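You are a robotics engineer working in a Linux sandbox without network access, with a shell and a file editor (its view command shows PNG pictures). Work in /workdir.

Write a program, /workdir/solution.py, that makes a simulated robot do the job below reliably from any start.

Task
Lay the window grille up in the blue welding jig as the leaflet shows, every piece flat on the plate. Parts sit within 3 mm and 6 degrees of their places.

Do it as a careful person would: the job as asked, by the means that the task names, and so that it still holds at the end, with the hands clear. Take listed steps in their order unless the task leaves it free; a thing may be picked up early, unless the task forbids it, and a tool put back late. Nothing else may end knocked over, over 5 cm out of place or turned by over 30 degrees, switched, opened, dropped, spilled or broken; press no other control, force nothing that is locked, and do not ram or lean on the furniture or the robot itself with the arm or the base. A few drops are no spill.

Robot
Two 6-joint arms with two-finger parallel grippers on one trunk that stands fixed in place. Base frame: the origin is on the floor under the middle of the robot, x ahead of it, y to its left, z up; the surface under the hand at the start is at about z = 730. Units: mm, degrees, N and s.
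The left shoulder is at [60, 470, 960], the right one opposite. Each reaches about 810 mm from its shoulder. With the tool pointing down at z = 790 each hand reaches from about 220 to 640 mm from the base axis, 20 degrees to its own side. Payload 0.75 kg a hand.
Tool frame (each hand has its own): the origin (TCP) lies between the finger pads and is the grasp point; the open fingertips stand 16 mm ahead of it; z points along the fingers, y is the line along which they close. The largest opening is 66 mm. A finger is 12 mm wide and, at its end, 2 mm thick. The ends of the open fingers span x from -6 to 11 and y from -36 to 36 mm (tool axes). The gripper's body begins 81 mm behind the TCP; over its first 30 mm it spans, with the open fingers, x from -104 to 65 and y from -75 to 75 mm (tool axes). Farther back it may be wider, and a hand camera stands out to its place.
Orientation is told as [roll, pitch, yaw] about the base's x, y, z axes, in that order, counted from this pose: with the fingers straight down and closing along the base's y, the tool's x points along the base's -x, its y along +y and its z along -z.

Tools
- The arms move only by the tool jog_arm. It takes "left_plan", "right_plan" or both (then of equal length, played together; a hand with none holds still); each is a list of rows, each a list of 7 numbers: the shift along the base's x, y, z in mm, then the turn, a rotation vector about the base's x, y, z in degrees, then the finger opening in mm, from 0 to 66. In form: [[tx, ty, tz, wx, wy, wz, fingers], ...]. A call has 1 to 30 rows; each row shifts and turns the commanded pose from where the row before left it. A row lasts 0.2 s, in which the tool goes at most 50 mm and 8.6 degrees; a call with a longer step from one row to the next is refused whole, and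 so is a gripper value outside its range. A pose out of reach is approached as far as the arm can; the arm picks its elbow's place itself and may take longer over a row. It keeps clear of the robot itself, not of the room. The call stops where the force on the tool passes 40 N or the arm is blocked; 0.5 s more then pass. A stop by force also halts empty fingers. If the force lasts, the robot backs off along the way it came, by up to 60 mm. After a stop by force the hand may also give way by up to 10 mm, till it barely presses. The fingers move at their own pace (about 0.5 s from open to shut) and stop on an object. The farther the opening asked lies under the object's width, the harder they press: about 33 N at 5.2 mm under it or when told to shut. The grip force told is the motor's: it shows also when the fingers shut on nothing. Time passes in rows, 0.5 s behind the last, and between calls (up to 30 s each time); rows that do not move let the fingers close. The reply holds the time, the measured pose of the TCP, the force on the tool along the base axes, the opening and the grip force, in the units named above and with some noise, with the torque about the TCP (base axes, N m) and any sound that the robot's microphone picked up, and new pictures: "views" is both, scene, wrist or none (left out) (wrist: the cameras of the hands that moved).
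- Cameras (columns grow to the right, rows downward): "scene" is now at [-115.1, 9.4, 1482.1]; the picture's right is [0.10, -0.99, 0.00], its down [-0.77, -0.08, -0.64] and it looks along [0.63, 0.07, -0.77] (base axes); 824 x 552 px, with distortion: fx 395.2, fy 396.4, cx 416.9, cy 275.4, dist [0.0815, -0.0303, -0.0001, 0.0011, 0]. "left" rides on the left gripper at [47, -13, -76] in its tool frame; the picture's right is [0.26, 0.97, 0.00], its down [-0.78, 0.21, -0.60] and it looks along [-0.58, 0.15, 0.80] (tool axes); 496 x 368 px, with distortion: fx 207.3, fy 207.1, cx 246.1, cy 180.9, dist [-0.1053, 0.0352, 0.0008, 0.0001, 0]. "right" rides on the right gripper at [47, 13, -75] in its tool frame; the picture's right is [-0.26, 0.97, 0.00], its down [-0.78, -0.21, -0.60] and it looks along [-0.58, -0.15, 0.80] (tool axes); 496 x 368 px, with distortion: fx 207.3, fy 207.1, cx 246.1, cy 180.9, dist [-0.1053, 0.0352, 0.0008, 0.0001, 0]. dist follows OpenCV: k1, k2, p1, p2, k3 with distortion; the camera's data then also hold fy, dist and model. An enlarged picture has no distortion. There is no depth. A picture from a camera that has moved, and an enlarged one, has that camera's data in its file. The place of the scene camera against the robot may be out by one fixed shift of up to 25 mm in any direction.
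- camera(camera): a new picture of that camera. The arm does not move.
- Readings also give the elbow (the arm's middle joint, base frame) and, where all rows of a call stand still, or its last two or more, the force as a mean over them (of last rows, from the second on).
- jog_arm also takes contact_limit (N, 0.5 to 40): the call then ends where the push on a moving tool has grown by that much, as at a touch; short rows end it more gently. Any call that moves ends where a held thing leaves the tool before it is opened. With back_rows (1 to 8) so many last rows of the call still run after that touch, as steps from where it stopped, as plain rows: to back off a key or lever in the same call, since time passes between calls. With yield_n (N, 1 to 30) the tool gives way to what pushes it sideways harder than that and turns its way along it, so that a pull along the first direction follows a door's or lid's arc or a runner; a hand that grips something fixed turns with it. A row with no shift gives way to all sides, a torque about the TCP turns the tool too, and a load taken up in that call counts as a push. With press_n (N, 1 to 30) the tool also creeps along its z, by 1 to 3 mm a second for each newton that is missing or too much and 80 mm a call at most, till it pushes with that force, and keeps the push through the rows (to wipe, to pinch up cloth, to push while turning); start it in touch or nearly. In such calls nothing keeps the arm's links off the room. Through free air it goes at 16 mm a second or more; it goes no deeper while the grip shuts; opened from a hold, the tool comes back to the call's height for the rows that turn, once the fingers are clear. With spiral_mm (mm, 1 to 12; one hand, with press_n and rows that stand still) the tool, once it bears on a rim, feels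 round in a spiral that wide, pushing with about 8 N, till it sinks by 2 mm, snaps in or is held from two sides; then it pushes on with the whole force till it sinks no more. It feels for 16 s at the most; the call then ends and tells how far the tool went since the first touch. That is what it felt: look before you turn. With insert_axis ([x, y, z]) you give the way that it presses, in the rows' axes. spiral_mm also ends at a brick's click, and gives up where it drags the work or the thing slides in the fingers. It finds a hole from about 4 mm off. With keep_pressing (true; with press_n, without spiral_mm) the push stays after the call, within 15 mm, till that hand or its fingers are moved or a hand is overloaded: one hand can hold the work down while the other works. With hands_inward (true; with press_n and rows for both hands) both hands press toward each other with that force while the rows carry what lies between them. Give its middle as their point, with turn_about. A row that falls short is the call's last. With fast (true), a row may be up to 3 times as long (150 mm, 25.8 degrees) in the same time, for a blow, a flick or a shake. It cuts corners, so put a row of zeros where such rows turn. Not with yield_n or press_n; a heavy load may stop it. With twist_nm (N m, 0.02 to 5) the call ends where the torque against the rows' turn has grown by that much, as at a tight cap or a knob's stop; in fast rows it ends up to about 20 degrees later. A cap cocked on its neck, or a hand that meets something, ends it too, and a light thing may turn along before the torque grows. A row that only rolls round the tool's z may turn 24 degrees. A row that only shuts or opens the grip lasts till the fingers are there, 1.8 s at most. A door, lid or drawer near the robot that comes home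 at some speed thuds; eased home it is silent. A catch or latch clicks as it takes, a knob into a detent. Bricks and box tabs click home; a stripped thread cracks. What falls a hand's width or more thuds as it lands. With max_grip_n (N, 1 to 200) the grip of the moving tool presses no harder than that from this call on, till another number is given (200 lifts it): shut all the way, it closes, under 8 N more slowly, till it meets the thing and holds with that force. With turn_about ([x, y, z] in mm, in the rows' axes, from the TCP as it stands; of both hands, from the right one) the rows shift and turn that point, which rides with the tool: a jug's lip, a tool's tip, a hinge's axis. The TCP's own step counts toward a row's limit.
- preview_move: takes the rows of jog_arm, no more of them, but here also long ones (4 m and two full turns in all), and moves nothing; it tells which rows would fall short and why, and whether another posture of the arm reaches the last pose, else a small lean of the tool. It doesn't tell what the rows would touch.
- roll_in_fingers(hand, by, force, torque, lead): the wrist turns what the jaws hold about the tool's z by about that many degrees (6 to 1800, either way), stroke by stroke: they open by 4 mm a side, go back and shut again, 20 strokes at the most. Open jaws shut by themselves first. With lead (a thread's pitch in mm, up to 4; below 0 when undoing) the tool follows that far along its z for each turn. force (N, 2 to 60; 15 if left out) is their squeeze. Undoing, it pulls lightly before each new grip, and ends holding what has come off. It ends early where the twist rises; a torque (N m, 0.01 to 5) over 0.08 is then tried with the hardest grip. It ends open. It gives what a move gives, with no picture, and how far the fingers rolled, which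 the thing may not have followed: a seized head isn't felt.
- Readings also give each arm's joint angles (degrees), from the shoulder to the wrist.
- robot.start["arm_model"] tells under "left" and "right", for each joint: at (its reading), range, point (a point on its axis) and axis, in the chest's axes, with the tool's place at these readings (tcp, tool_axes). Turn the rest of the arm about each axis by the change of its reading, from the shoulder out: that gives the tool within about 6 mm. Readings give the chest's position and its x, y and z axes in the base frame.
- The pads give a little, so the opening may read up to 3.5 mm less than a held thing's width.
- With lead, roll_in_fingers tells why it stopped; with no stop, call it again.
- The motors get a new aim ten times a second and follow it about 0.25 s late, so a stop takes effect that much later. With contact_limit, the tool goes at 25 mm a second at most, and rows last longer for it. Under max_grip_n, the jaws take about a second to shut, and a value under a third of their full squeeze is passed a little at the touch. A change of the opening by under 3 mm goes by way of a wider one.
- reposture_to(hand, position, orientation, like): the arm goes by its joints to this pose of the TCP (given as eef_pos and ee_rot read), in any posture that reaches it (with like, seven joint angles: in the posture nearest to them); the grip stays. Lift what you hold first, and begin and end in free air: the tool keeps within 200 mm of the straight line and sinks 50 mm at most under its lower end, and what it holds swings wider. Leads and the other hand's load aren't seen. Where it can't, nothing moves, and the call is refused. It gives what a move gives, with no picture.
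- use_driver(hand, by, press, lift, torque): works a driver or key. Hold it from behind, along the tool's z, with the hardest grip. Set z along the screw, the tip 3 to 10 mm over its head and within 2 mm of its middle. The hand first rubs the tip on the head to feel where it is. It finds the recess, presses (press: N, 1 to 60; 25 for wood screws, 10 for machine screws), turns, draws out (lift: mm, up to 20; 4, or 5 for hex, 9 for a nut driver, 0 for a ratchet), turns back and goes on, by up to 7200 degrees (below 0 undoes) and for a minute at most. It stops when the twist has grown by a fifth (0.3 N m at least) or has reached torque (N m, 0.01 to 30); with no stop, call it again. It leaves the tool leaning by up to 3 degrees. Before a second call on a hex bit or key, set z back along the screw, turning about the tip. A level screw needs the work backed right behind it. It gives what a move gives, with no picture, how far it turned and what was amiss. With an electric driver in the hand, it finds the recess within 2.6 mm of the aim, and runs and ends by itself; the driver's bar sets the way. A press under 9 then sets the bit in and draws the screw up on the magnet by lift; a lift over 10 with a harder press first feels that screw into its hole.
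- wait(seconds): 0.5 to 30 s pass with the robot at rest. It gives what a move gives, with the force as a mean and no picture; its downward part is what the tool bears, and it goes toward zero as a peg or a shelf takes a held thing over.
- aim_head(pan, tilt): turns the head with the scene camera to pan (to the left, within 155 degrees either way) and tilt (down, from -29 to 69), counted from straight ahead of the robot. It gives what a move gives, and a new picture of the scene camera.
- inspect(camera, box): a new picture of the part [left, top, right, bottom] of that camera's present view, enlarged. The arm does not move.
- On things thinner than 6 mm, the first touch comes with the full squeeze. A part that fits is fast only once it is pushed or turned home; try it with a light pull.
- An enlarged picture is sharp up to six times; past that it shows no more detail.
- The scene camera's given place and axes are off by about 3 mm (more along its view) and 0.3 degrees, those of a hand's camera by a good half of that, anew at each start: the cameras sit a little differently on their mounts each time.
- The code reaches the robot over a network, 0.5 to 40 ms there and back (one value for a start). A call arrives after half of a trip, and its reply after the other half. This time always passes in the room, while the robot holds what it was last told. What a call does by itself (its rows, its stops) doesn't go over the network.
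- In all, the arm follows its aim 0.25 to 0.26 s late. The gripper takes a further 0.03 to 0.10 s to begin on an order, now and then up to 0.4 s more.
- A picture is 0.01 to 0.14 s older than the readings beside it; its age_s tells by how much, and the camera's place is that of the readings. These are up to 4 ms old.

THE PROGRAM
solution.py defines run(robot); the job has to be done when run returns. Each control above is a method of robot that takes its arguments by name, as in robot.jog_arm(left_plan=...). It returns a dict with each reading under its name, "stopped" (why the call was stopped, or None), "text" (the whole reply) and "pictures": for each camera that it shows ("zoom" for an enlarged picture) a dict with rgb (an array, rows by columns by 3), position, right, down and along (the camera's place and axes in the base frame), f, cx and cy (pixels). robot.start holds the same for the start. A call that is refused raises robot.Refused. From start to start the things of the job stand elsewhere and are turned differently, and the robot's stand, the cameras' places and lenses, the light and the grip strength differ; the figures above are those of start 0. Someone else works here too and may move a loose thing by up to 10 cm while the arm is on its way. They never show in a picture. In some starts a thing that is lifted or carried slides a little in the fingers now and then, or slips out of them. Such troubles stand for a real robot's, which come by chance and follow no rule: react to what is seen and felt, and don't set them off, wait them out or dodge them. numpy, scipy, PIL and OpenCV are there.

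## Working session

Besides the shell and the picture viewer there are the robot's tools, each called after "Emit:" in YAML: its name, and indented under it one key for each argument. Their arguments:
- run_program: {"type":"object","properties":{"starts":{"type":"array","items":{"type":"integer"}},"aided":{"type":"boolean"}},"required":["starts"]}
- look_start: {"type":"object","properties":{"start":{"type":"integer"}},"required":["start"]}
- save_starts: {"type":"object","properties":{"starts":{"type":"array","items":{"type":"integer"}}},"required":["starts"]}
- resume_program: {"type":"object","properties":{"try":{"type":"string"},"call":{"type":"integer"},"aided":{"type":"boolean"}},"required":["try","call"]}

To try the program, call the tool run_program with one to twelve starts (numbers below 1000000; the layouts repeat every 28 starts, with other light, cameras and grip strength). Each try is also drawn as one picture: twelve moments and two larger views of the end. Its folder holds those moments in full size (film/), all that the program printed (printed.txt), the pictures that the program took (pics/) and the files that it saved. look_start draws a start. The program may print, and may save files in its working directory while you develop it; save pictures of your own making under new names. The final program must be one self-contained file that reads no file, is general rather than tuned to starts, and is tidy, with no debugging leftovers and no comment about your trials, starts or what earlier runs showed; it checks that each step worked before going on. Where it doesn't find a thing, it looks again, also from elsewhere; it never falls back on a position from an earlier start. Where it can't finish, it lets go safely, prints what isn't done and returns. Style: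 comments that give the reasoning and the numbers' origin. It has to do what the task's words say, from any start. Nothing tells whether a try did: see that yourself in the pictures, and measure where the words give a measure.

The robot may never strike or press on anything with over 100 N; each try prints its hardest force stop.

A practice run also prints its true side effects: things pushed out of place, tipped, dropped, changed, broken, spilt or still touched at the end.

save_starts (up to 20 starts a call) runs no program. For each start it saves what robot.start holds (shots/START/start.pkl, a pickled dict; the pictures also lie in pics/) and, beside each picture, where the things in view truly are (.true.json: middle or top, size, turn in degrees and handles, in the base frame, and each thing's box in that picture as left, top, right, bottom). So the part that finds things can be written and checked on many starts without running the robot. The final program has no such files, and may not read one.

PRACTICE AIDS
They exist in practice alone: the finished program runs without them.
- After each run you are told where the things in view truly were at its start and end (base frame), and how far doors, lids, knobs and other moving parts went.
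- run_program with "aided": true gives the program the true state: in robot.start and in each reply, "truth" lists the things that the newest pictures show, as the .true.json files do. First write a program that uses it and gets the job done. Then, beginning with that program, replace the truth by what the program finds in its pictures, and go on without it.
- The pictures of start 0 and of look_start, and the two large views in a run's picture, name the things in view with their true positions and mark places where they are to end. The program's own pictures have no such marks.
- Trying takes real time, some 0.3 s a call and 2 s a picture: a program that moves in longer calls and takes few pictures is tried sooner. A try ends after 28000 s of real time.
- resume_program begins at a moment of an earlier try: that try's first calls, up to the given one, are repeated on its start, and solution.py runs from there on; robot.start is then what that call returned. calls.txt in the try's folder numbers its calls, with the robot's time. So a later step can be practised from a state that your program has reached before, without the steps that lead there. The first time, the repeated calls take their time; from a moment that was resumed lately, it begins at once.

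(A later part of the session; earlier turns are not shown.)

```bash
cd /workdir; cat src/60_job*
```

```text
# ----------------------------------------------------------------------------------------------
# The job.
# ----------------------------------------------------------------------------------------------

TABLE_Z = 730.0
PARKING = {side: shift(300, np.sign(shoulder[1]) * 520, 1050) @ DOWN for side, shoulder in SHOULDERS.items()}
RELAY = 6.0                              # what it costs to put a part down on the way and take it up again
ON_BOARD = spread((1, 1, 0.01), (0.01, 0.01, 0.25))      # doubt of the jig between two looks


def footprint(points, margin):
    """The outline from above of some points, widened by a margin."""
    return cv2.convexHull((points[:, None, :2] + ellipse(margin, margin, 12)).reshape(-1, 2).astype(np.float32))


def meets(outline, kind, pose):
    return cv2.intersectConvexConvex(outline, footprint(carry(pose, kind.shape.points), 0.1))[0] > 0


class Job:
    def __init__(self, robot):
        self.robot, self.parts = robot, []
        self.arms = [Arm(robot, side) for side in SHOULDERS]
        self.head = self.jig = self.board = self.home = None
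        self.keep_free = []                  # outlines where nothing may be put down

    # ---- What is known

    @property
    def safe_z(self):
        """The top of a filled jig, and 30 mm for the sag of an arm on its way."""
        return self.jig[2, 3] + 50

    def lying(self):
        return [part for part in self.parts if all(arm.part is not part for arm in self.arms)]

    def ground(self):
        return Ground(self.jig, self.board, self.lying())

    def bodies(self, but=None):
        return [(part.kind.shape, part.pose) for part in self.lying() if part is not but]

    def on_jig(self, part):
        local = carry(inv(self.jig), part.pose[:3, 3])
        return abs(local[0]) < 145 and abs(local[1]) < 125 and local[2] > 5

    def empty_slots(self):
        return [slot for slot in SLOTS if not any(slot.holds(self.jig, part) for part in self.lying())]

    def loose_parts(self):
        return [part for part in self.lying() if not any(slot.holds(self.jig, part) for slot in SLOTS)]

    def jig_body(self):
        """The jig with all that lies in it, in its own frame."""
        return JIG + [(part.kind.shape, inv(self.jig) @ part.pose) for part in self.lying() if self.on_jig(part)]

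    def jig_is_at(self, pose):
        for part in [part for part in self.lying() if self.on_jig(part)]:
            part.pose = pose @ inv(self.jig) @ part.pose
        self.jig = pose

    # ---- Looking

    def park(self, but=None):
        """Takes the arms out of each other's way and out of the scene camera's view."""
        for arm in self.arms:
            if arm is not but and norm(gap(arm.reading, PARKING[arm.side])[:3]) > 40:
                arm.travel(arm.truly(joints(arm.side, PARKING[arm.side])), self.safe_z + 10)

    def find_bench(self):
        for arm in self.arms:
            arm.take_command(PARKING[arm.side])
        for pan, tilt_down in ((0, 50), (0, 44), (8, 54), (-8, 47)):
            self.head = Head(self.robot, pan, tilt_down)
            view = self.head.survey()
            bench = find_bench(view, TABLE_Z)
            if bench is not None:
                self.jig, self.board = bench
                self.head.pose, self.home = view.pose, self.jig
                return view
        raise Trouble("the jig is nowhere to be seen")

    def calibrate(self, arm):
        """Shows an arm the jig from postures as unlike each other as can be, well above everything."""
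        count, to_side = 3000, np.sign(SHOULDERS[arm.side][1])
        places = RANDOM.uniform((330, 0, 110), (600, 380, 190), (count, 3)) * (1, to_side, 1) + (0, 0, self.jig[2, 3])
        tools = flat_poses(*places.T, RANDOM.uniform(-180, 180, count)) @ DOWN
        tools[:, :3, :3] = (Rotation.from_rotvec(RANDOM.uniform(-25, 25, (count, 3)), degrees=True).as_matrix()
                            @ tools[:, :3, :3])
        sight = carry(inv(tools @ arm.mount), self.jig[None, :3, 3])[:, 0]
        q = arm.solve(tools)
        good = (unit(sight) @ unit(np.array([0, -0.25, 1])) > 0.9) & (norm(sight, axis=1) < 380) & (leeway(q) > 10)
        tools, q = tools[good], q[good] * (3, 3, 2, 1.5, 1.5, 0.7)
        self.park(but=arm)
        learnt = 0
        for _ in range(3):
            chosen = [RANDOM.integers(len(q))]
            while len(chosen) < 6:
                chosen.append(np.argmax(norm(q[:, None] - q[chosen], axis=2).min(1)))
            shots = []
            for i in sorted(chosen, key=lambda i: q[i, 5]):
                arm.travel(tools[i], self.safe_z + 30)
                shots.append((arm.picture(), arm.q))
            arm.fit_mount([picture for picture, _ in shots])
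            learnt += sum(arm.learn(arm.view(*shot), JIG, self.jig) is not None for shot in shots)
            if learnt >= 5:
                return
        raise Trouble("the %s hand's camera does not find the jig" % arm.side)

    def survey(self, view=None):
        """Looks at the whole bench: checks what is known and searches for what is missing."""
        self.park()
        view = view or self.head.survey()
        self.refind_jig(view)
        known, self.parts = self.parts, []
        for part in known:
            view.cover = placed(JIG, self.jig) + [(other.kind.shape, other.pose) for other in known if other is not part]
            doubt = spread((1.5, 1.5, 0.3), (0.3, 0.3, 1.5))
            fit = Fit(part.kind.body, part.pose, doubt, [view])
            if fit.support > 0.55:
                part.pose = fit.pose
                self.parts.append(part)
        view.cover = []
        view.mute(BOARD, self.board)
        view.mute(self.jig_body(), self.jig)
        view.mute_bare()

        def region(pixels):
            spots = view.at_height(pixels, self.jig[2, 3])
            local = abs(carry(inv(self.jig), spots))
            return ((local[:, 0] > 150) | (local[:, 1] > 130)) & (spots[:, 0] > 220) & (spots[:, 0] < 880)

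        muted = []
        for _ in range(3):
            wanted = {kind: kind.count - sum(part.kind is kind for part in self.parts) for kind in KINDS}
            if not any(wanted.values()):
                break
            for part in self.parts[len(muted):]:
                view.mute(part.kind.body, part.pose)
                muted.append(part)
            taken = [(part.kind, part.pose) for part in self.parts]
            self.parts += [Part(kind, fit.pose) for kind, fit in find_parts(view, self.board, wanted, region, taken)]

    def refind_jig(self, view):
        fit = Fit(self.jig_body(), self.jig, ON_BOARD, [view])
        if fit.support < 0.55:
            fit = max([fit] + [Fit(self.jig_body(), self.jig, k * ON_BOARD, [view]) for k in (5, 12)], key=worth)
        if fit.support < 0.5:
            raise Trouble("the jig is not where it was")
        self.jig_is_at(fit.pose)

    def look_at_jig(self, arm):
        """A view from the scene camera and one from the hand, and the jig as the arm sees it.

        The scene camera is set by the jig too, so that all of this agrees with the arm's own errors.
        """
        hand = arm.look()
        load = [] if arm.part is None else placed(arm.part.kind.body, arm.pose @ inv(arm.grasp))
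        scene = self.head.look(carry(self.jig, corners((-145, 145), (-125, 125), (-SLAB, 50))), arm.body() + load)
        self.refind_jig(scene)
        hand.cover += load
        jig = arm.learn(hand, self.jig_body(), self.jig)
        if jig is None:
            raise Trouble("the hand's camera does not show the jig")
        scene.pose = jig @ inv(self.jig) @ scene.pose
        hand.cover = placed(finger_body(arm.width), arm.pose) + placed(self.jig_body(), jig)
        scene.cover = arm.body() + placed(self.jig_body(), jig)
        return jig, [hand, scene]

    def measure_grasp(self, arm, views, doubts):
        """Where the part truly lies in the hand; it may have turned as the fingers shut, or slid since."""
        tool = arm.pose
        guess = tool @ inv(arm.grasp)
        fits = []
        for wider in (1, 2.5, 5):
            doubt = spread(np.multiply(doubts[:3], (wider, 1, wider)), wider * np.array(doubts[3:]), tool)
            fits.append(Fit(arm.part.kind.body, guess, about_point(doubt, carry(tool, TIP), guess), views))
            fit = max(fits, key=worth)
            if fit.support > 0.65:
                break
        if fit.support < 0.5:
            raise Trouble("the %s does not show in the hand" % arm.part.kind.name)
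        arm.part.pose = arm.part.kind.upright(fit.pose)
        arm.grasp = inv(arm.part.pose) @ tool

    # ---- Taking up and putting down

    def pick(self, arm, part, number, tool):
        grasps, grasp = GRASPS[part.kind], inv(part.pose) @ tool
        self.park(but=arm)
        arm.opening = round(float(grasps.openings[number]), 1)
        arm.travel(shift(z=32) @ tool, self.safe_z)
        # Someone may have moved the part meanwhile. The hand's camera sees little of a tube's ends.
        others = placed(JIG, self.jig) + self.bodies(but=part)
        if part.kind.is_tube:
            scene = self.head.look(carry(part.pose, part.kind.shape.points), arm.body() + others)
            fit = Fit(part.kind.body, part.pose, spread((3, 3, 0.3), (0.3, 0.3, 1.5)), [scene])
            if fit.support < 0.5:
                raise Trouble("the %s is not where it was" % part.kind.name)
            part.pose = fit.pose
        hand = arm.look()
        hand.cover += others
        doubt = spread((1, 3, 2), (1, 1, 1.5), part.pose) if part.kind.is_tube else spread((3, 3, 2), (2, 2, 4))
        fit = Fit(part.kind.body, part.pose, doubt, [hand])
        if fit.support < 0.5:
            raise Trouble("the %s is not under the hand" % part.kind.name)
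        tool = fit.pose @ grasp
        arm.home_in(tool, 20)
        arm.slide(tool)
        if arm.miss(tool)[2] < -1.5:
            arm.slide(tool)
        if arm.miss(tool)[2] < -4:
            raise Trouble("the fingers do not get down beside the %s" % part.kind.name)
        # Shutting centres the part between the fingers.
        grasp = inv(fit.pose) @ arm.pose
        grasp = grasp @ shift(y=(carry(inv(grasp), carry(inv(fit.pose) @ tool, TIP)))[1])
        arm.fingers(0)
        arm.part, arm.grasp = part, grasp
        if not -5 < arm.width - grasps.widths[number] < 9:
            raise Trouble("the fingers missed the %s" % part.kind.name)
        arm.rise(self.safe_z)
        plain = grasps.plain[number]
        self.measure_grasp(arm, [arm.look()], (1.5, 0.8, 1.5, 2, 3, 1) if plain else (2, 2, 2, 10, 5, 3))

    def release(self, arm, room):
        """Opens by so much and rises clear of the part."""
        arm.fingers(min(arm.width + 2 + room, OPEN))
        arm.part.pose = arm.pose @ inv(arm.grasp)
        arm.part = None

    def put_down(self, arm, slots, jig):
        """Lays the part on a free spot from which it can best go on to one of these slots."""
        kind, ground = arm.part.kind, self.ground()
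        for outline in self.keep_free:
            ground.paint(outline[:, 0], self.jig[2, 3] + 5)
        spots, costs = free_spots(kind, ground, self.board, self.jig, 1500)
        tools = spots @ arm.grasp
        costs += strain(arm.solve(tools)) + abs(arm.solve(tools) - arm.q).max(1) / 150
        costs[~ground.admits(tools, arm.width + 14)] = np.inf
        best = np.argsort(costs)[:min(np.isfinite(costs).sum(), 250)]
        if len(best) == 0:
            raise Trouble("there is no room to put the %s down" % kind.name)
        # If no arm can go straight on from a spot, the one nearer the middle is the better.
        onward = 2 * RELAY + norm(spots[best, :2, 3] - (380, 0), axis=1) / 40
        grasps = GRASPS[kind]
        for other in self.arms:
            later = self.onward_costs(other, kind, slots, jig) + grasps.costs
            few = np.argsort(later + RELAY * ~grasps.plain)[:24]
            picks = spots[best, None, None] @ (kind.spins[::3 if kind.is_round else 1, None] @ grasps.poses[few])
            onward = np.minimum(onward, (strain(other.solve(picks)) + later[few]).min((1, 2)))
        spot = spots[best[np.argmin(costs[best] + onward)]]
        tool = spot @ arm.grasp
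        arm.travel(shift(z=22) @ tool, self.safe_z)
        arm.slide(shift(z=12) @ tool)
        arm.slide(shift(z=-1) @ tool)
        if arm.miss(tool)[2] < -2:
            arm.slide(shift(z=-1) @ tool)
        part = arm.part
        self.release(arm, 12)
        part.pose = levelled(part.pose, spot[2, 3])
        arm.rise(self.safe_z)

    def onward_costs(self, arm, kind, slots, jig):
        """For each grasp, what it costs to get the part from this hand into one of the slots."""
        grasps = GRASPS[kind]
        ground = Ground(jig, self.board, [Part(part.kind, jig @ inv(self.jig) @ part.pose)
                                          for part in self.lying() if part not in self.loose_parts()])
        costs = np.full(len(grasps.poses), RELAY)
        for slot in slots:
            laying = laying_costs(arm, slot, jig, grasps.poses[grasps.plain], ground).min((0, 1))
            costs[grasps.plain] = np.minimum(costs[grasps.plain], laying)
        return costs

    # ---- Laying a part in the jig

    def best_way(self, arm, slots):
        """The cheapest way into a slot for the part as the hand holds it: cost, slot, four poses."""
        ground, options = self.ground(), []
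        for slot in slots:
            costs = laying_costs(arm, slot, self.jig, arm.grasp[None], ground)[..., 0]
            tools = self.jig @ slot.ways[:, 0] @ slot.kind.spins[:, None] @ arm.grasp
            costs += abs(arm.solve(tools) - arm.q).max(-1) / 300
            spin, way = np.unravel_index(np.argmin(costs), costs.shape)
            options.append((costs[spin, way], slot, slot.ways[way] @ slot.kind.spins[spin]))
        return min(options, key=lambda option: option[0])

    def lay(self, arm, slot, way):
        part = arm.part
        lift = 38 - carry(way[0], part.kind.shape.points)[:, 2].min() if part.kind.is_tube else 24
        arm.travel(self.jig @ shift(z=lift) @ way[0] @ arm.grasp, self.safe_z)
        jig, views = self.look_at_jig(arm)
        before = arm.grasp
        self.measure_grasp(arm, views, (2, 0.7, 1, 1, 2, 0.7))
        if norm(gap(before, arm.grasp)[3:]) > 45:
            raise Trouble("the %s has turned in the hand" % part.kind.name)
        tools = jig @ way @ arm.grasp
        arm.home_in(tools[0], lift - 14)
        arm.slide(tools[0])
        if arm.miss(tools[0])[2] < -1.5:
            arm.slide(tools[0])
        arm.slide(*tools[1:])
        if arm.miss(tools[3])[2] < -2.5:
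            arm.slide(shift(z=arm.miss(tools[3])[2]) @ arm.pose)
        self.release(arm, 12 if part.kind.is_tube else 7)
        arm.rise(self.jig[2, 3] + 42)
        self.parts.remove(part)
        try:
            jig, views = self.look_at_jig(arm)
        finally:
            self.parts.append(part)
        place = jig @ slot.place @ (inv(slot.place) @ levelled(way[3], 10) @ shift(*-(inv(slot.place) @ levelled(way[3], 10))[:3, 3]))
        fits = [Fit(part.kind.body, place, spread((1, 1, 0.4), (0.4, 0.4, 1.5)), views),
                Fit(part.kind.body, shift(z=5) @ place, spread((3, 3, 5), 6 if not part.kind.is_tube else 3), views)]
        fit = fits[1] if fits[1].support > fits[0].support + 0.06 else fits[0]
        part.pose = part.kind.upright(self.jig @ inv(jig) @ fit.pose)
        if fit.support < 0.5:
            raise Trouble("the %s does not show in the jig" % part.kind.name)

    def advance(self, parts, slots, jig, lay=True):
        """Takes the part that is easiest to get into one of the slots, and lays it there or nearer."""
        ground, options = self.ground(), []
        for arm in self.arms:
            onward = self.onward_costs(arm, slots[0].kind, slots, jig)
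            options += [(*best_pick(arm, part, ground, RELAY if part.on_side or not lay else onward), arm, part)
                        for part in parts]
        cost, number, tool, arm, part = min(options, key=lambda option: option[0] + 3 * option[4].failures)
        if not np.isfinite(cost):
            raise Trouble("no hand can get at a %s" % part.kind.name)
        part.failures += 1
        self.pick(arm, part, number, tool)
        cost, slot, way = self.best_way(arm, slots)
        if lay and GRASPS[part.kind].plain[number] and not part.on_side and cost < RELAY:
            self.lay(arm, slot, way)
        else:
            self.put_down(arm, slots, jig)
            part.failures -= 1

    # ---- Moving the jig

    def work_pose(self):
        """Square before the robot, with the far tube's place at x = 515, the most that the arms reach."""
        yaw = 90 * round(heading(self.jig) / 90)
        return shift(515 - (90 if yaw % 180 else 108), np.clip(self.jig[1, 3], -12, 12), self.jig[2, 3]) @ turn(z=yaw)

    def clear_way(self, goal):
        """Moves aside the parts that the jig would run into, or come too near for the fingers."""
        there = carry(goal, PLATE.points)
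        swept = np.r_[there, carry(self.jig, PLATE.points)]
        self.keep_free = [footprint(swept, 12), footprint(there, 26)]
        outlines = [footprint(swept, 3), footprint(there, 16)]
        for part in self.lying():
            if not self.on_jig(part) and any(meets(outline, part.kind, part.pose) for outline in outlines):
                self.advance([part], [slot for slot in SLOTS if slot.kind is part.kind], goal, lay=False)
        self.keep_free = []

    def block_grasp(self, arm, goal):
        """The tool's pose on the jig, in the jig's frame: astride the nearest block on the arm's side.

        The block is held by its ends and the hand leans outward, which keeps clear of a tube behind it.
        """
        to_side = np.sign(SHOULDERS[arm.side][1])
        places = [self.jig @ place for place in BLOCK_PLACES]
        block = min((place for place in places if abs(place[0, 0]) > 0.7), key=lambda p: p[0, 3] - to_side * p[1, 3])
        block = inv(self.jig) @ block @ turn(z=-90 * to_side * np.sign(block[0, 0]))
        grasps = np.array([block @ shift(-1.5, 0, 1.5 + 5 * np.sin(np.radians(lean))) @ turn(y=-lean) @ DOWN @ shift(*-TIP)
                           for lean in range(22, 46, 2)])
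        costs = strain(arm.solve(self.jig @ grasps)) + strain(arm.solve(goal @ grasps)) + 0.15 * np.arange(len(grasps))
        if not np.isfinite(costs.min()):
            raise Trouble("the %s hand does not reach the jig" % arm.side)
        return grasps[np.argmin(costs)]

    def move_jig(self, goal):
        """Both hands slide the jig over the board."""
        grasps = {arm: self.block_grasp(arm, goal) for arm in self.arms}
        for arm, grasp in grasps.items():
            arm.opening = 50.0
            arm.travel(shift(z=40) @ self.jig @ grasp, self.safe_z)
            jig = arm.learn(arm.look(), self.jig_body(), self.jig)
            if jig is None:
                raise Trouble("the hand's camera does not show the jig")
            arm.home_in(jig @ grasp, 26)
            arm.slide(jig @ grasp)
            if arm.miss(jig @ grasp)[2] < -1.5:
                arm.slide(jig @ grasp)
            grasps[arm] = inv(self.jig) @ arm.pose
        for arm in self.arms:
            arm.fingers(0)
            if abs(arm.width - 35) > 4:
                raise Trouble("the fingers missed the jig's block")
        # The soft arms fall behind by the jig's drag, so they go on till it is there.
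        for _ in range(4):
            way = gap(self.jig, goal)
            if norm(way[:2]) < 4 and abs(way[5]) < 1.5:
                break
            count = int(norm(way[:2]) / 7) + 2
            poses = scattered(self.jig, np.outer(np.arange(1, count + 1) / count, way))
            play({arm: arm.rows(arm.solve(poses @ grasp)) for arm, grasp in grasps.items()})
            was, now = (np.array([carry(pose, TIP) for pose in hands])[:, :2]
                        for hands in ([self.jig @ grasp for grasp in grasps.values()], [arm.pose for arm in grasps]))
            swing = np.angle(complex(*(now[0] - now[1])) / complex(*(was[0] - was[1])), deg=True)
            self.jig_is_at(shift(*now.mean(0)) @ turn(z=swing) @ shift(*-was.mean(0)) @ self.jig)
        play({arm: arm.rows(np.tile(arm.q, (3, 1)), afresh=True) for arm in self.arms})        # lets the strain go
        for arm in self.arms:
            arm.fingers(50)
        for arm in self.arms:
            arm.rise(self.safe_z)

    # ---- The whole

    def work(self):
        view = self.find_bench()
        self.survey(view)
        for arm in self.arms:
            self.calibrate(arm)
        goal = self.work_pose()
        self.clear_way(goal)
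        self.move_jig(goal)
        self.survey()
        self.fill()

    def fill(self):
        for _ in range(40):
            slots = self.empty_slots()
            if not slots:
                break
            slots = [slot for slot in slots if slot.kind is slots[0].kind]
            self.advance([part for part in self.loose_parts() if part.kind is slots[0].kind], slots, self.jig)


def run(robot):
    Job(robot).work()
```

```bash
cd /workdir; ls runs/015_start0 | head -80; tail -32 runs/015_start0/dev.txt | cut -c1-260
```

```text
calls.txt
ck129.pkl
ck154.pkl
ck171.pkl
ck39.pkl
ck59.pkl
ck74.pkl
ck93.pkl
dev.txt
f000.jpg
f000.pkl
f001.jpg
f001.pkl
f002.jpg
f002.pkl
f003.jpg
f003.pkl
f004.jpg
f004.pkl
f005.jpg
f005.pkl
f006.jpg
f006.pkl
f007.jpg
f007.pkl
f008.jpg
f008.pkl
f009.jpg
f009.pkl
f010.jpg
f010.pkl
f011.jpg
f011.pkl
f012.jpg
f012.pkl
f013.jpg
f013.pkl
f014.jpg
f014.pkl
f015.jpg
f015.pkl
f016.jpg
f016.pkl
f017.jpg
f017.pkl
f018.jpg
f018.pkl
f019.jpg
f019.pkl
film
film.png
pics
printed.txt
solution.py
[165 301s]    fit grasp s [ 72  85] seen 758 d [ 0.6 -0.1 -6.7  0.5  2.0  0.2] sd [ 0.1  0.2  0.1  0.1  0.6  0.1] #14
[165 301s]    tip in part [-0.1  1.4  2.4] roll -15.1 lean 4.6
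[167 308s]    travel miss [ 2.4  0.8  8.0 -0.1 -0.3  0.3]
[168 308s]    slide 1 miss [ 0.0 -0.5  0.4  0.2  0.1 -0.1] F [-7.9  1.7  1.7] w 19.8
[169 310s]    slide 1 miss [-1.9 -0.5 -2.7  0.2  0.3 -0.2] F [-8.2  3.9  5.3] w 19.9
[170 311s]    fingers 33.9 -> 33.5 grip 0.0
[171 312s] PUT LONG(504,291,768 y-75 t0)
[171 312s] checkpoint
[171 312s] PICK left LONG(504,291,768 y-75 t0) roll 0 lean 25 w20 open 35 tip [ 0.0  0.0 -3.0] q [ -9.4  48.3  89.3 -41.6  37.4 -85.3]
[172 317s]    travel miss [-0.1 -2.8  7.1 -0.6 -0.0 -0.6]
[174 317s]    fit before grasp s [ 94] seen 470 d [-2.6 -0.7  2.0 -0.7  1.8  0.0] sd [ 0.3  1.0  0.6  0.6  0.3  0.1] #15
[175 318s]    slide 1 miss [ 0.4 -2.5  1.5 -0.2 -0.3 -0.1] F [-8.3  0.4  3.2] w 34.4
[176 318s]    slide 1 miss [-0.4 -0.3  0.8  0.0 -0.3  0.1] F [-7.9  2.5  2.7] w 34.4
[177 320s]    slide 1 miss [-1.8  0.7 -1.1 -0.0  0.2 -0.1] F [ 1.7  0.5  3.3] w 34.4
[178 322s]    fingers 0 -> 19.4 grip 32.9
[180 324s]    fit grasp s [ 72  85] seen 758 d [ 0.6 -0.1 -6.7  0.5  2.0  0.2] sd [ 0.1  0.2  0.1  0.1  0.6  0.1] #16
[180 324s]    tip in part [ 1.1  0.2 -0.4] roll -1.9 lean 23.9
[180 324s] LAY left LONG [  0.0 -89.5] side [ 0.7  0.7] q [ -38.4   73.4   29.0  -22.6   62.0 -121.3]
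[182 330s]    travel miss [ 0.5 -2.3 17.2 -0.8 -0.4 -0.6]
[184 330s]    jig: hand s0.81 seen 118 arm-world [-0.9 -0.6  0.6 -0.0  0.0  0.0] jig [428.1  -0.2  89.8]
[184 330s]    fit grasp s [ 83  67] seen 895 d [ 0.7  2.5  0.0  1.4 -0.3 -0.9] sd [ 0.1  0.2  0.1  0.1  0.3  0.1] #17
[184 330s]    tip in part [ 3.7 -0.5 -0.3] roll -1.5 lean 25.3
[185 331s]    slide 1 miss [-1.2 -3.4  1.5 -0.3 -0.4  0.2] F [ 13.6 -11.6  -5.4] w 19.4
[186 332s]    slide 1 miss [-0.1 -0.3  0.2  0.2  0.1 -0.1] F [ 17.7 -13.9  -5.9] w 19.4
[187 333s]    slide 1 miss [ 1.0 -0.3 -1.1 -0.1  0.2  0.1] F [-15.9  13.1   0.6] w 19.4
[188 335s]    slide 3 miss [-0.7  2.9 -6.5  0.5  0.3 -0.1] F [-1.7  2.0  6.0] w 19.4
[189 336s]    slide 1 miss [-0.0 -0.0 -5.0  0.2 -0.1  0.1] F [-9.2  8.7 10.7] w 19.4
[190 338s]    fingers 33.4 -> 33.2 grip 0.0
[193 339s]    jig: hand s0.64 seen 258 arm-world [-0.9 -0.6  1.0 -0.1 -0.1  0.1] jig [428.1  -0.2  89.8]
[193 339s]    fit laid s [ 95  64] seen 715 d [-0.3 -2.6 -0.5  0.7 -0.0  0.1] sd [ 0.1  0.3  0.1  0.1  0.3  0.1] #18
[193 339s]    fit laid s [ 97  71] seen 718 d [-1.0 -3.2 -5.4  0.2  4.7  0.3] sd [ 0.1  0.3  0.1  0.1  0.5  0.1] #19
[193 339s] RESULT LONG BAD [ 2.6  0.1  0.7] [-2.6  0.3 -0.5]
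```

```bash
cd /workdir; python3 -c "
import cv2,numpy as np
ims=[cv2.imread('runs/015_start0/f%03d.jpg'%i) for i in (17,18)]
w=max(i.shape[1] for i in ims)
cv2.imwrite('/tmp/a.jpg',np.vstack([cv2.resize(i,(1700,int(i.shape[0]*1700/i.shape[1]))) for i in ims]))
"; grep -n "LAY\|RESULT\|laid\|tip in" runs/015_start0/dev.txt | cut -c1-220
```

```text
30:[53 129s]    tip in part [-0.6  1.3 -0.6] roll -2.5 lean 6.0
46:[69 157s]    tip in part [-0.9  0.2 -2.5] roll -0.1 lean 4.0
63:[86 187s]    tip in part [-0.8 -0.3 -5.0] roll -2.5 lean 4.7
108:[140 272s]    tip in part [-0.5  0.2 -2.7] roll -1.6 lean 3.4
109:[140 272s] LAY left LONG [  0.0  89.5] side [ 0.7  0.7] q [ -57.7   55.3   61.4   -3.2   59.0 -148.2]
113:[144 277s]    tip in part [-2.1  0.5 -0.9] roll 0.5 lean 5.5
122:[154 287s]    fit laid s [ 72  84] seen 755 d [ 0.7 -0.2 -1.4  0.4  0.5  0.2] sd [ 0.1  0.2  0.1  0.1  0.3  0.1] #11
123:[154 287s]    fit laid s [ 72  85] seen 758 d [ 0.6 -0.1 -6.7  0.5  2.0  0.2] sd [ 0.1  0.2  0.1  0.1  0.6  0.1] #12
124:[154 287s] RESULT LONG ok [ 0.7  0.2 -0.6] [-0.2 -0.7 -1.4]
135:[165 301s]    tip in part [-0.1  1.4  2.4] roll -15.1 lean 4.6
150:[180 324s]    tip in part [ 1.1  0.2 -0.4] roll -1.9 lean 23.9
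151:[180 324s] LAY left LONG [  0.0 -89.5] side [ 0.7  0.7] q [ -38.4   73.4   29.0  -22.6   62.0 -121.3]
155:[184 330s]    tip in part [ 3.7 -0.5 -0.3] roll -1.5 lean 25.3
163:[193 339s]    fit laid s [ 95  64] seen 715 d [-0.3 -2.6 -0.5  0.7 -0.0  0.1] sd [ 0.1  0.3  0.1  0.1  0.3  0.1] #18
164:[193 339s]    fit laid s [ 97  71] seen 718 d [-1.0 -3.2 -5.4  0.2  4.7  0.3] sd [ 0.1  0.3  0.1  0.1  0.5  0.1] #19
165:[193 339s] RESULT LONG BAD [ 2.6  0.1  0.7] [-2.6  0.3 -0.5]
```

View /tmp/a.jpg

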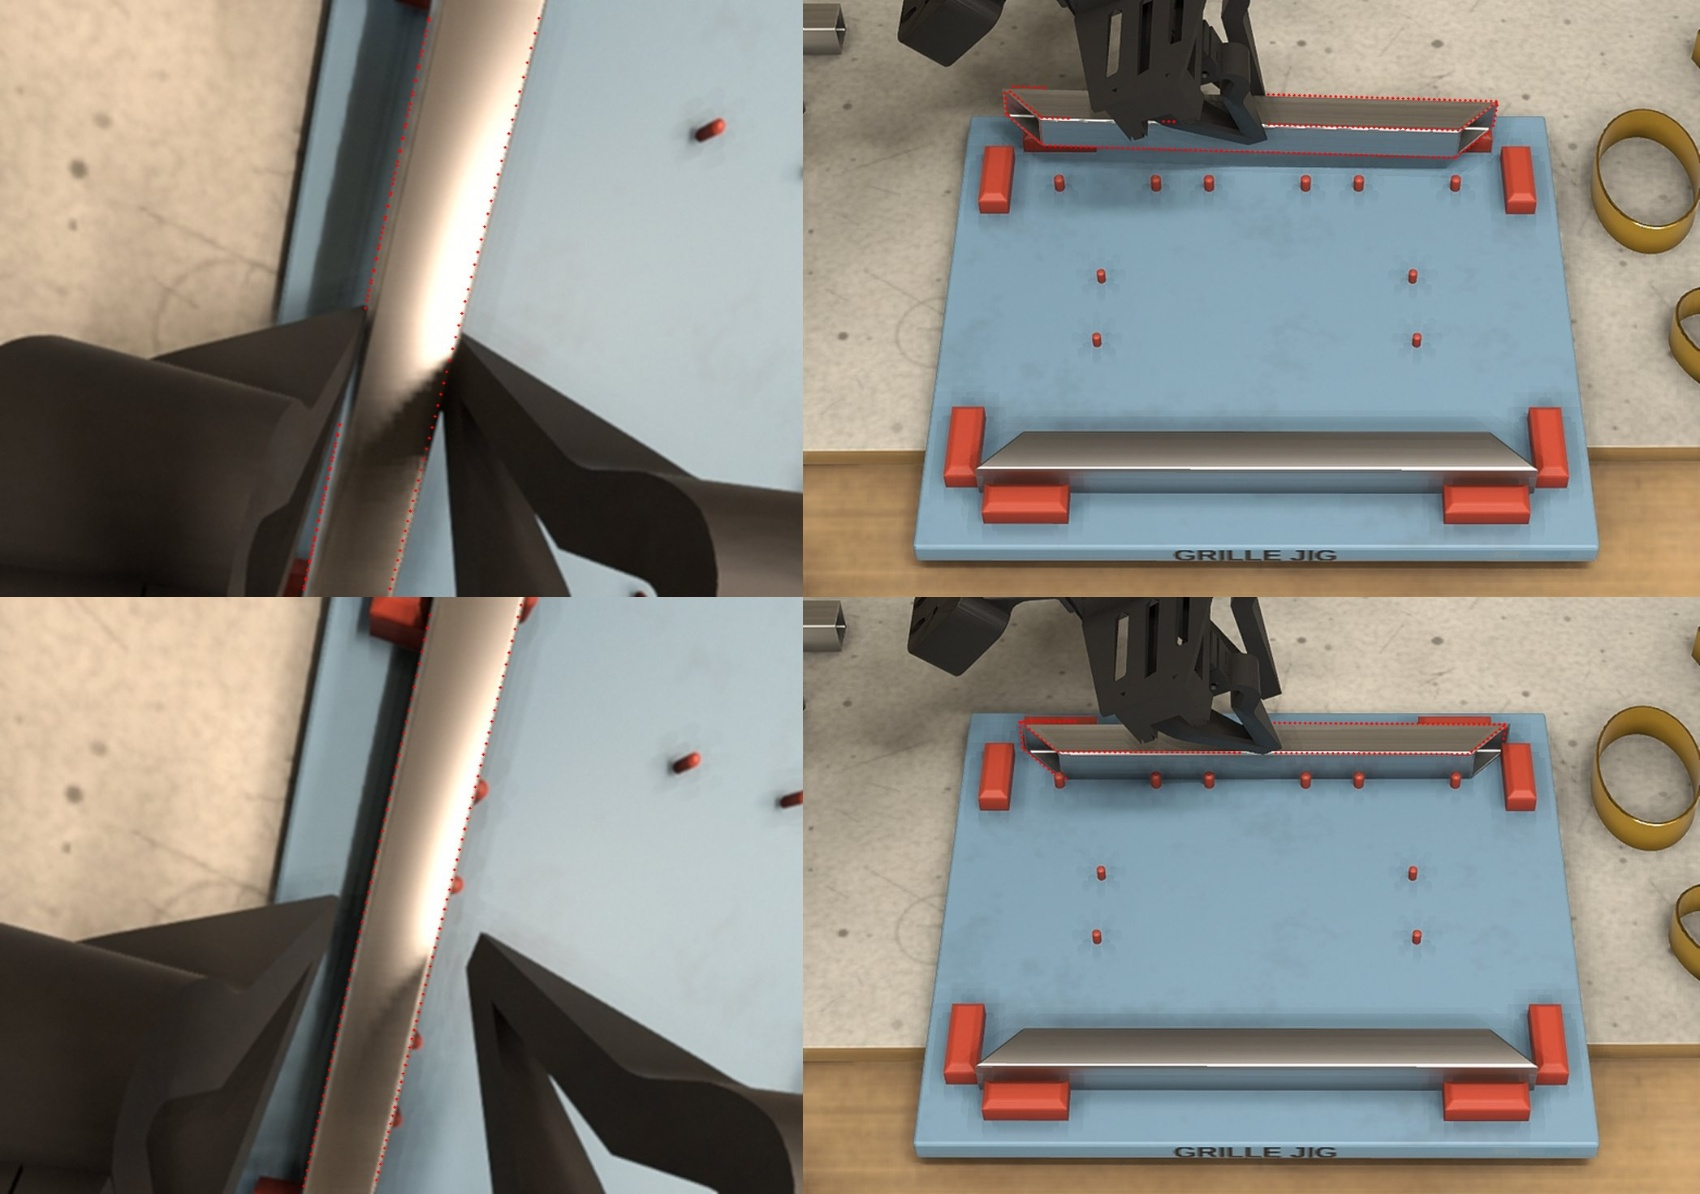

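```bash
cd /workdir; sed -n '180,193p' runs/015_start0/calls.txt | cut -c1-300; ls dev; ls runs; cat runs/015_start0/printed.txt | head
```

```text
180 323.5 s inspect
181 324.6 s jog_arm
182 329.7 s jog_arm
183 329.8 s inspect
184 329.8 s inspect
185 331.4 s jog_arm
186 332.1 s jog_arm
187 332.9 s jog_arm
188 335.2 s jog_arm
189 336.1 s jog_arm
190 337.6 s jog_arm
191 339.1 s jog_arm
192 339.1 s inspect
193 339.2 s inspect
an1.py
an2.py
an3.py
an4.py
an5.py
b1.py
base0.py
calarm.pkl
calarm.py
calarm2.py
caljig.py
dbg.py
e1.py
e2.py
e3.py
e4.py
e5.py
e6.py
fake.py
fing.pkl
fing.py
fing2.py
go.sh
kin0.py
left_id.npz
mont.py
plot.py
right_id.npz
servo0.py
st.py
t1.py
t2.py
t3.py
t4.py
t5.py
t6.py
t7.py
tail.py
vis0.py
x1.py
x2.py
x3.py
x4.py
xarm.py
002_start1
004_start0
005_start2
006_start2
007_start2
008_start2
009_start0
009_start2
009_start5
009_start8
010_start8
011_start8
012_start8
013_start8
014_start8
015_start0
stopped on bad
calls 193 time 339 real 262
```

```bash
cd /workdir; grep "travel miss\|slide" runs/015_start0/dev.txt | cut -c1-110 | sed -n '14,90p'
```

```text
[41 113s]    travel miss [-3.2  0.6 -2.4  0.2  1.6 -0.2]
[42 120s]    travel miss [ 0.2  2.0  6.2  0.2  0.2  0.2]
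[45 121s]    slide 1 miss [ 1.6 -1.3 -0.6 -0.2 -0.2 -0.0] F [ 0.7 -2.1  3.5] w 35.1
[46 122s]    slide 1 miss [ 0.4 -2.4  0.3 -0.0 -0.1 -0.3] F [-6.4  4.4  3.3] w 35.1
[47 122s]    slide 1 miss [-0.8  0.8 -0.1  0.2  0.4  0.2] F [-4.2  4.1  3.5] w 35.1
[48 123s]    slide 1 miss [ 1.1 -0.3  1.0 -0.0 -0.4 -0.2] F [-6.4  3.8  2.3] w 35.1
[49 124s]    slide 1 miss [ 0.7 -0.9  0.6 -0.4 -0.4 -0.1] F [-5.3  5.0  2.2] w 35.1
[50 125s]    slide 1 miss [-1.4  1.4 -0.9  0.2  0.5  0.3] F [ 2.4 -0.8  1.9] w 35.1
[55 134s]    travel miss [ 1.1 -0.6  7.5  0.1  0.1 -0.1]
[56 135s]    slide 1 miss [ 0.7 -0.7 -0.1 -0.3 -0.1 -0.2] F [-7.5  3.8  1.3] w 19.3
[57 136s]    slide 1 miss [-0.1  1.5 -0.2  0.4 -0.1 -0.1] F [-4.5  1.0  1.8] w 19.3
[61 145s]    travel miss [-2.9 -0.1 -1.5 -0.4  1.4 -0.1]
[62 151s]    travel miss [ 2.0 -0.9  7.9 -0.0 -0.0 -0.6]
[64 152s]    slide 1 miss [-1.4  1.6  1.9  0.4 -0.2  0.2] F [ 1.7  2.7  1.4] w 66.0
[65 152s]    slide 1 miss [-0.2 -0.4 -0.4  0.6 -0.4  0.1] F [-5.5 -7.9  0.8] w 66.0
[66 154s]    slide 1 miss [ 0.1 -1.2 -1.2 -0.1 -0.0 -0.2] F [ 1.5  2.2  2.9] w 66.0
[70 161s]    travel miss [-0.8  0.3  6.5 -0.2  0.1 -0.2]
[71 161s]    slide 1 miss [ 0.6 -0.0  0.8  0.0 -0.2 -0.0] F [-7.1 -5.3  3.3] w 50.8
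[72 163s]    slide 1 miss [-0.6 -1.0 -2.9  0.1  0.2  0.1] F [ 1.4  0.7  8.4] w 50.8
[76 172s]    travel miss [-2.0  2.5 -0.4  0.3  1.2 -0.1]
[78 180s]    travel miss [ 2.4 -0.3 11.6 -0.0  0.1 -0.4]
[80 181s]    slide 1 miss [-4.5 -1.2 -2.0 -0.2 -0.1 -0.0] F [ 10.6 -12.6  -3.0] w 53.3
[81 182s]    slide 1 miss [ 0.2  0.8 -0.2 -0.1  0.0  0.1] F [ 10.1 -13.2  -3.5] w 53.3
[82 182s]    slide 1 miss [ 0.4 -0.1  0.1  0.4  0.1 -0.1] F [  8.1 -12.9  -3.9] w 53.3
[83 184s]    slide 1 miss [ 0.0 -1.4  2.8 -0.4 -0.2  0.1] F [-8.1 10.6  3.0] w 53.3
[88 195s]    travel miss [ 0.4 -1.7  6.0 -0.1 -0.1 -0.5]
[89 195s]    slide 1 miss [-0.7  0.7 -0.6  0.1  0.2 -0.1] F [-5.0  4.3  2.7] w 36.9
[90 196s]    slide 1 miss [-1.2  1.2 -3.7  0.1  0.3  0.2] F [-6.6  7.1 16.1] w 37.0
[91 197s]    slide 1 miss [-1.4  1.3 -3.6  0.2  0.3  0.2] F [-5.1  4.1 24.8] w 37.4
[95 209s]    travel miss [-0.9 -1.6  9.7 -0.4  0.0 -0.7]
[97 210s]    slide 1 miss [ 1.6 -0.9 -0.6  0.1 -0.0  0.1] F [ 2.6 -1.9  3.0] w 50.0
[98 210s]    slide 1 miss [ 2.2 -1.8  0.7 -0.2 -0.2 -0.0] F [-10.5   6.4   1.6] w 50.0
[99 211s]    slide 1 miss [-0.4  0.9  0.6 -0.2 -0.2 -0.0] F [-10.2   5.9   2.4] w 50.0
[100 212s]    slide 1 miss [ 0.1  0.5  0.5 -0.1 -0.5  0.1] F [-8.0  3.5  1.3] w 50.0
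[101 213s]    slide 1 miss [-1.9 -0.8 -2.1  0.0  0.4 -0.3] F [ 1.5 -1.8  2.9] w 50.0
[102 214s]    slide 1 miss [ 0.7 -0.1  0.4  0.3 -0.1  0.2] F [-9.5  6.1  3.5] w 49.9
[103 219s]    travel miss [ 1.5  2.1 11.9  0.6 -0.2  0.2]
[105 220s]    slide 1 miss [-1.4  0.1 -0.3 -0.2  0.2  0.1] F [ 3.8  2.1  2.1] w 50.5
[106 221s]    slide 1 miss [ 0.8  0.9  0.8  0.0 -0.2 -0.0] F [-0.2 -1.2  3.5] w 50.5
[107 222s]    slide 1 miss [ 0.5 -0.7  0.2  0.0  0.0 -0.1] F [-9.0 -6.2  1.1] w 50.5
[108 222s]    slide 1 miss [ 0.3  0.8 -0.1  0.1 -0.2  0.0] F [-11.2  -4.8   1.4] w 50.5
[109 223s]    slide 1 miss [-3.1 -0.5 -1.3 -0.3  0.5  0.3] F [ 3.3  2.2  1.9] w 50.5
[110 225s]    slide 1 miss [ 1.4 -1.6 -1.5 -0.0  0.2 -0.3] F [ 1.2  0.5  3.1] w 50.5
[111 225s]    slide 1 miss [ 2.2 -1.1  0.9 -0.1 -0.5 -0.2] F [-10.1  -5.3   1.2] w 50.5
[121 247s]    travel miss [-2.5 -2.6 -0.0 -0.6  1.2 -0.5]
[123 254s]    travel miss [-2.2  0.8  0.2  0.1  1.4 -0.4]
[131 264s]    travel miss [ 0.8 -0.0  6.4 -0.0 -0.0 -0.1]
[134 266s]    slide 1 miss [-1.1 -3.0  0.8 -0.3 -0.1 -0.0] F [-9.6  0.0  2.2] w 34.6
[135 266s]    slide 1 miss [-0.8  0.1  0.4  0.1 -0.1 -0.1] F [ 1.9 -0.7  2.9] w 34.6
[136 267s]    slide 1 miss [ 0.4 -0.2  0.7 -0.0 -0.4  0.0] F [-1.5  1.1  2.0] w 34.6
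[137 268s]    slide 1 miss [ 0.3  0.5 -1.2 -0.0  0.2 -0.1] F [-0.2  0.4  2.9] w 34.6
[142 277s]    travel miss [ 1.1 -0.9 11.3 -0.4  0.1  0.2]
[145 279s]    slide 1 miss [-1.1 -3.7  2.6 -0.7 -0.5 -0.4] F [-1.2  0.1  0.7] w 19.2
[146 280s]    slide 1 miss [-0.5 -0.8  0.5 -0.6 -0.2  0.1] F [-6.3 10.0  0.0] w 19.2
[147 280s]    slide 1 miss [-0.6  2.1 -0.8 -0.1 -0.1  0.2] F [-5.3  8.1  0.7] w 19.2
[148 281s]    slide 1 miss [ 0.6  0.2  0.2 -0.4 -0.4  0.2] F [ 1.2 -2.0  0.8] w 19.2
[149 282s]    slide 1 miss [-1.2 -0.5  0.8 -0.5 -0.1 -0.3] F [-0.8  1.4  1.1] w 19.2
[150 284s]    slide 3 miss [-1.5 -1.5 -0.6  0.1 -0.2 -0.1] F [-6.8  9.3  2.3] w 19.2
[156 294s]    travel miss [ 1.7 -4.4 11.2  0.1 -0.4 -0.7]
[159 295s]    slide 1 miss [ 0.2 -0.4  3.4 -0.4 -1.0  0.0] F [ 6.0 -1.2  1.3] w 33.3
[160 296s]    slide 1 miss [-1.6  2.4 -0.6  0.3  0.1  0.3] F [18.6 -4.3 -4.8] w 33.3
[161 296s]    slide 1 miss [-0.2  0.3 -0.0 -0.1 -0.0  0.4] F [19.1 -2.3 -4.7] w 33.3
[162 298s]    slide 1 miss [ 0.8 -0.2 -0.9  0.2 -0.0 -0.2] F [ 0.5 -0.4  3.3] w 33.3
[167 308s]    travel miss [ 2.4  0.8  8.0 -0.1 -0.3  0.3]
[168 308s]    slide 1 miss [ 0.0 -0.5  0.4  0.2  0.1 -0.1] F [-7.9  1.7  1.7] w 19.8
[169 310s]    slide 1 miss [-1.9 -0.5 -2.7  0.2  0.3 -0.2] F [-8.2  3.9  5.3] w 19.9
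[172 317s]    travel miss [-0.1 -2.8  7.1 -0.6 -0.0 -0.6]
[175 318s]    slide 1 miss [ 0.4 -2.5  1.5 -0.2 -0.3 -0.1] F [-8.3  0.4  3.2] w 34.4
[176 318s]    slide 1 miss [-0.4 -0.3  0.8  0.0 -0.3  0.1] F [-7.9  2.5  2.7] w 34.4
[177 320s]    slide 1 miss [-1.8  0.7 -1.1 -0.0  0.2 -0.1] F [ 1.7  0.5  3.3] w 34.4
[182 330s]    travel miss [ 0.5 -2.3 17.2 -0.8 -0.4 -0.6]
[185 331s]    slide 1 miss [-1.2 -3.4  1.5 -0.3 -0.4  0.2] F [ 13.6 -11.6  -5.4] w 19.4
[186 332s]    slide 1 miss [-0.1 -0.3  0.2  0.2  0.1 -0.1] F [ 17.7 -13.9  -5.9] w 19.4
[187 333s]    slide 1 miss [ 1.0 -0.3 -1.1 -0.1  0.2  0.1] F [-15.9  13.1   0.6] w 19.4
[188 335s]    slide 3 miss [-0.7  2.9 -6.5  0.5  0.3 -0.1] F [-1.7  2.0  6.0] w 19.4
[189 336s]    slide 1 miss [-0.0 -0.0 -5.0  0.2 -0.1  0.1] F [-9.2  8.7 10.7] w 19.4
```

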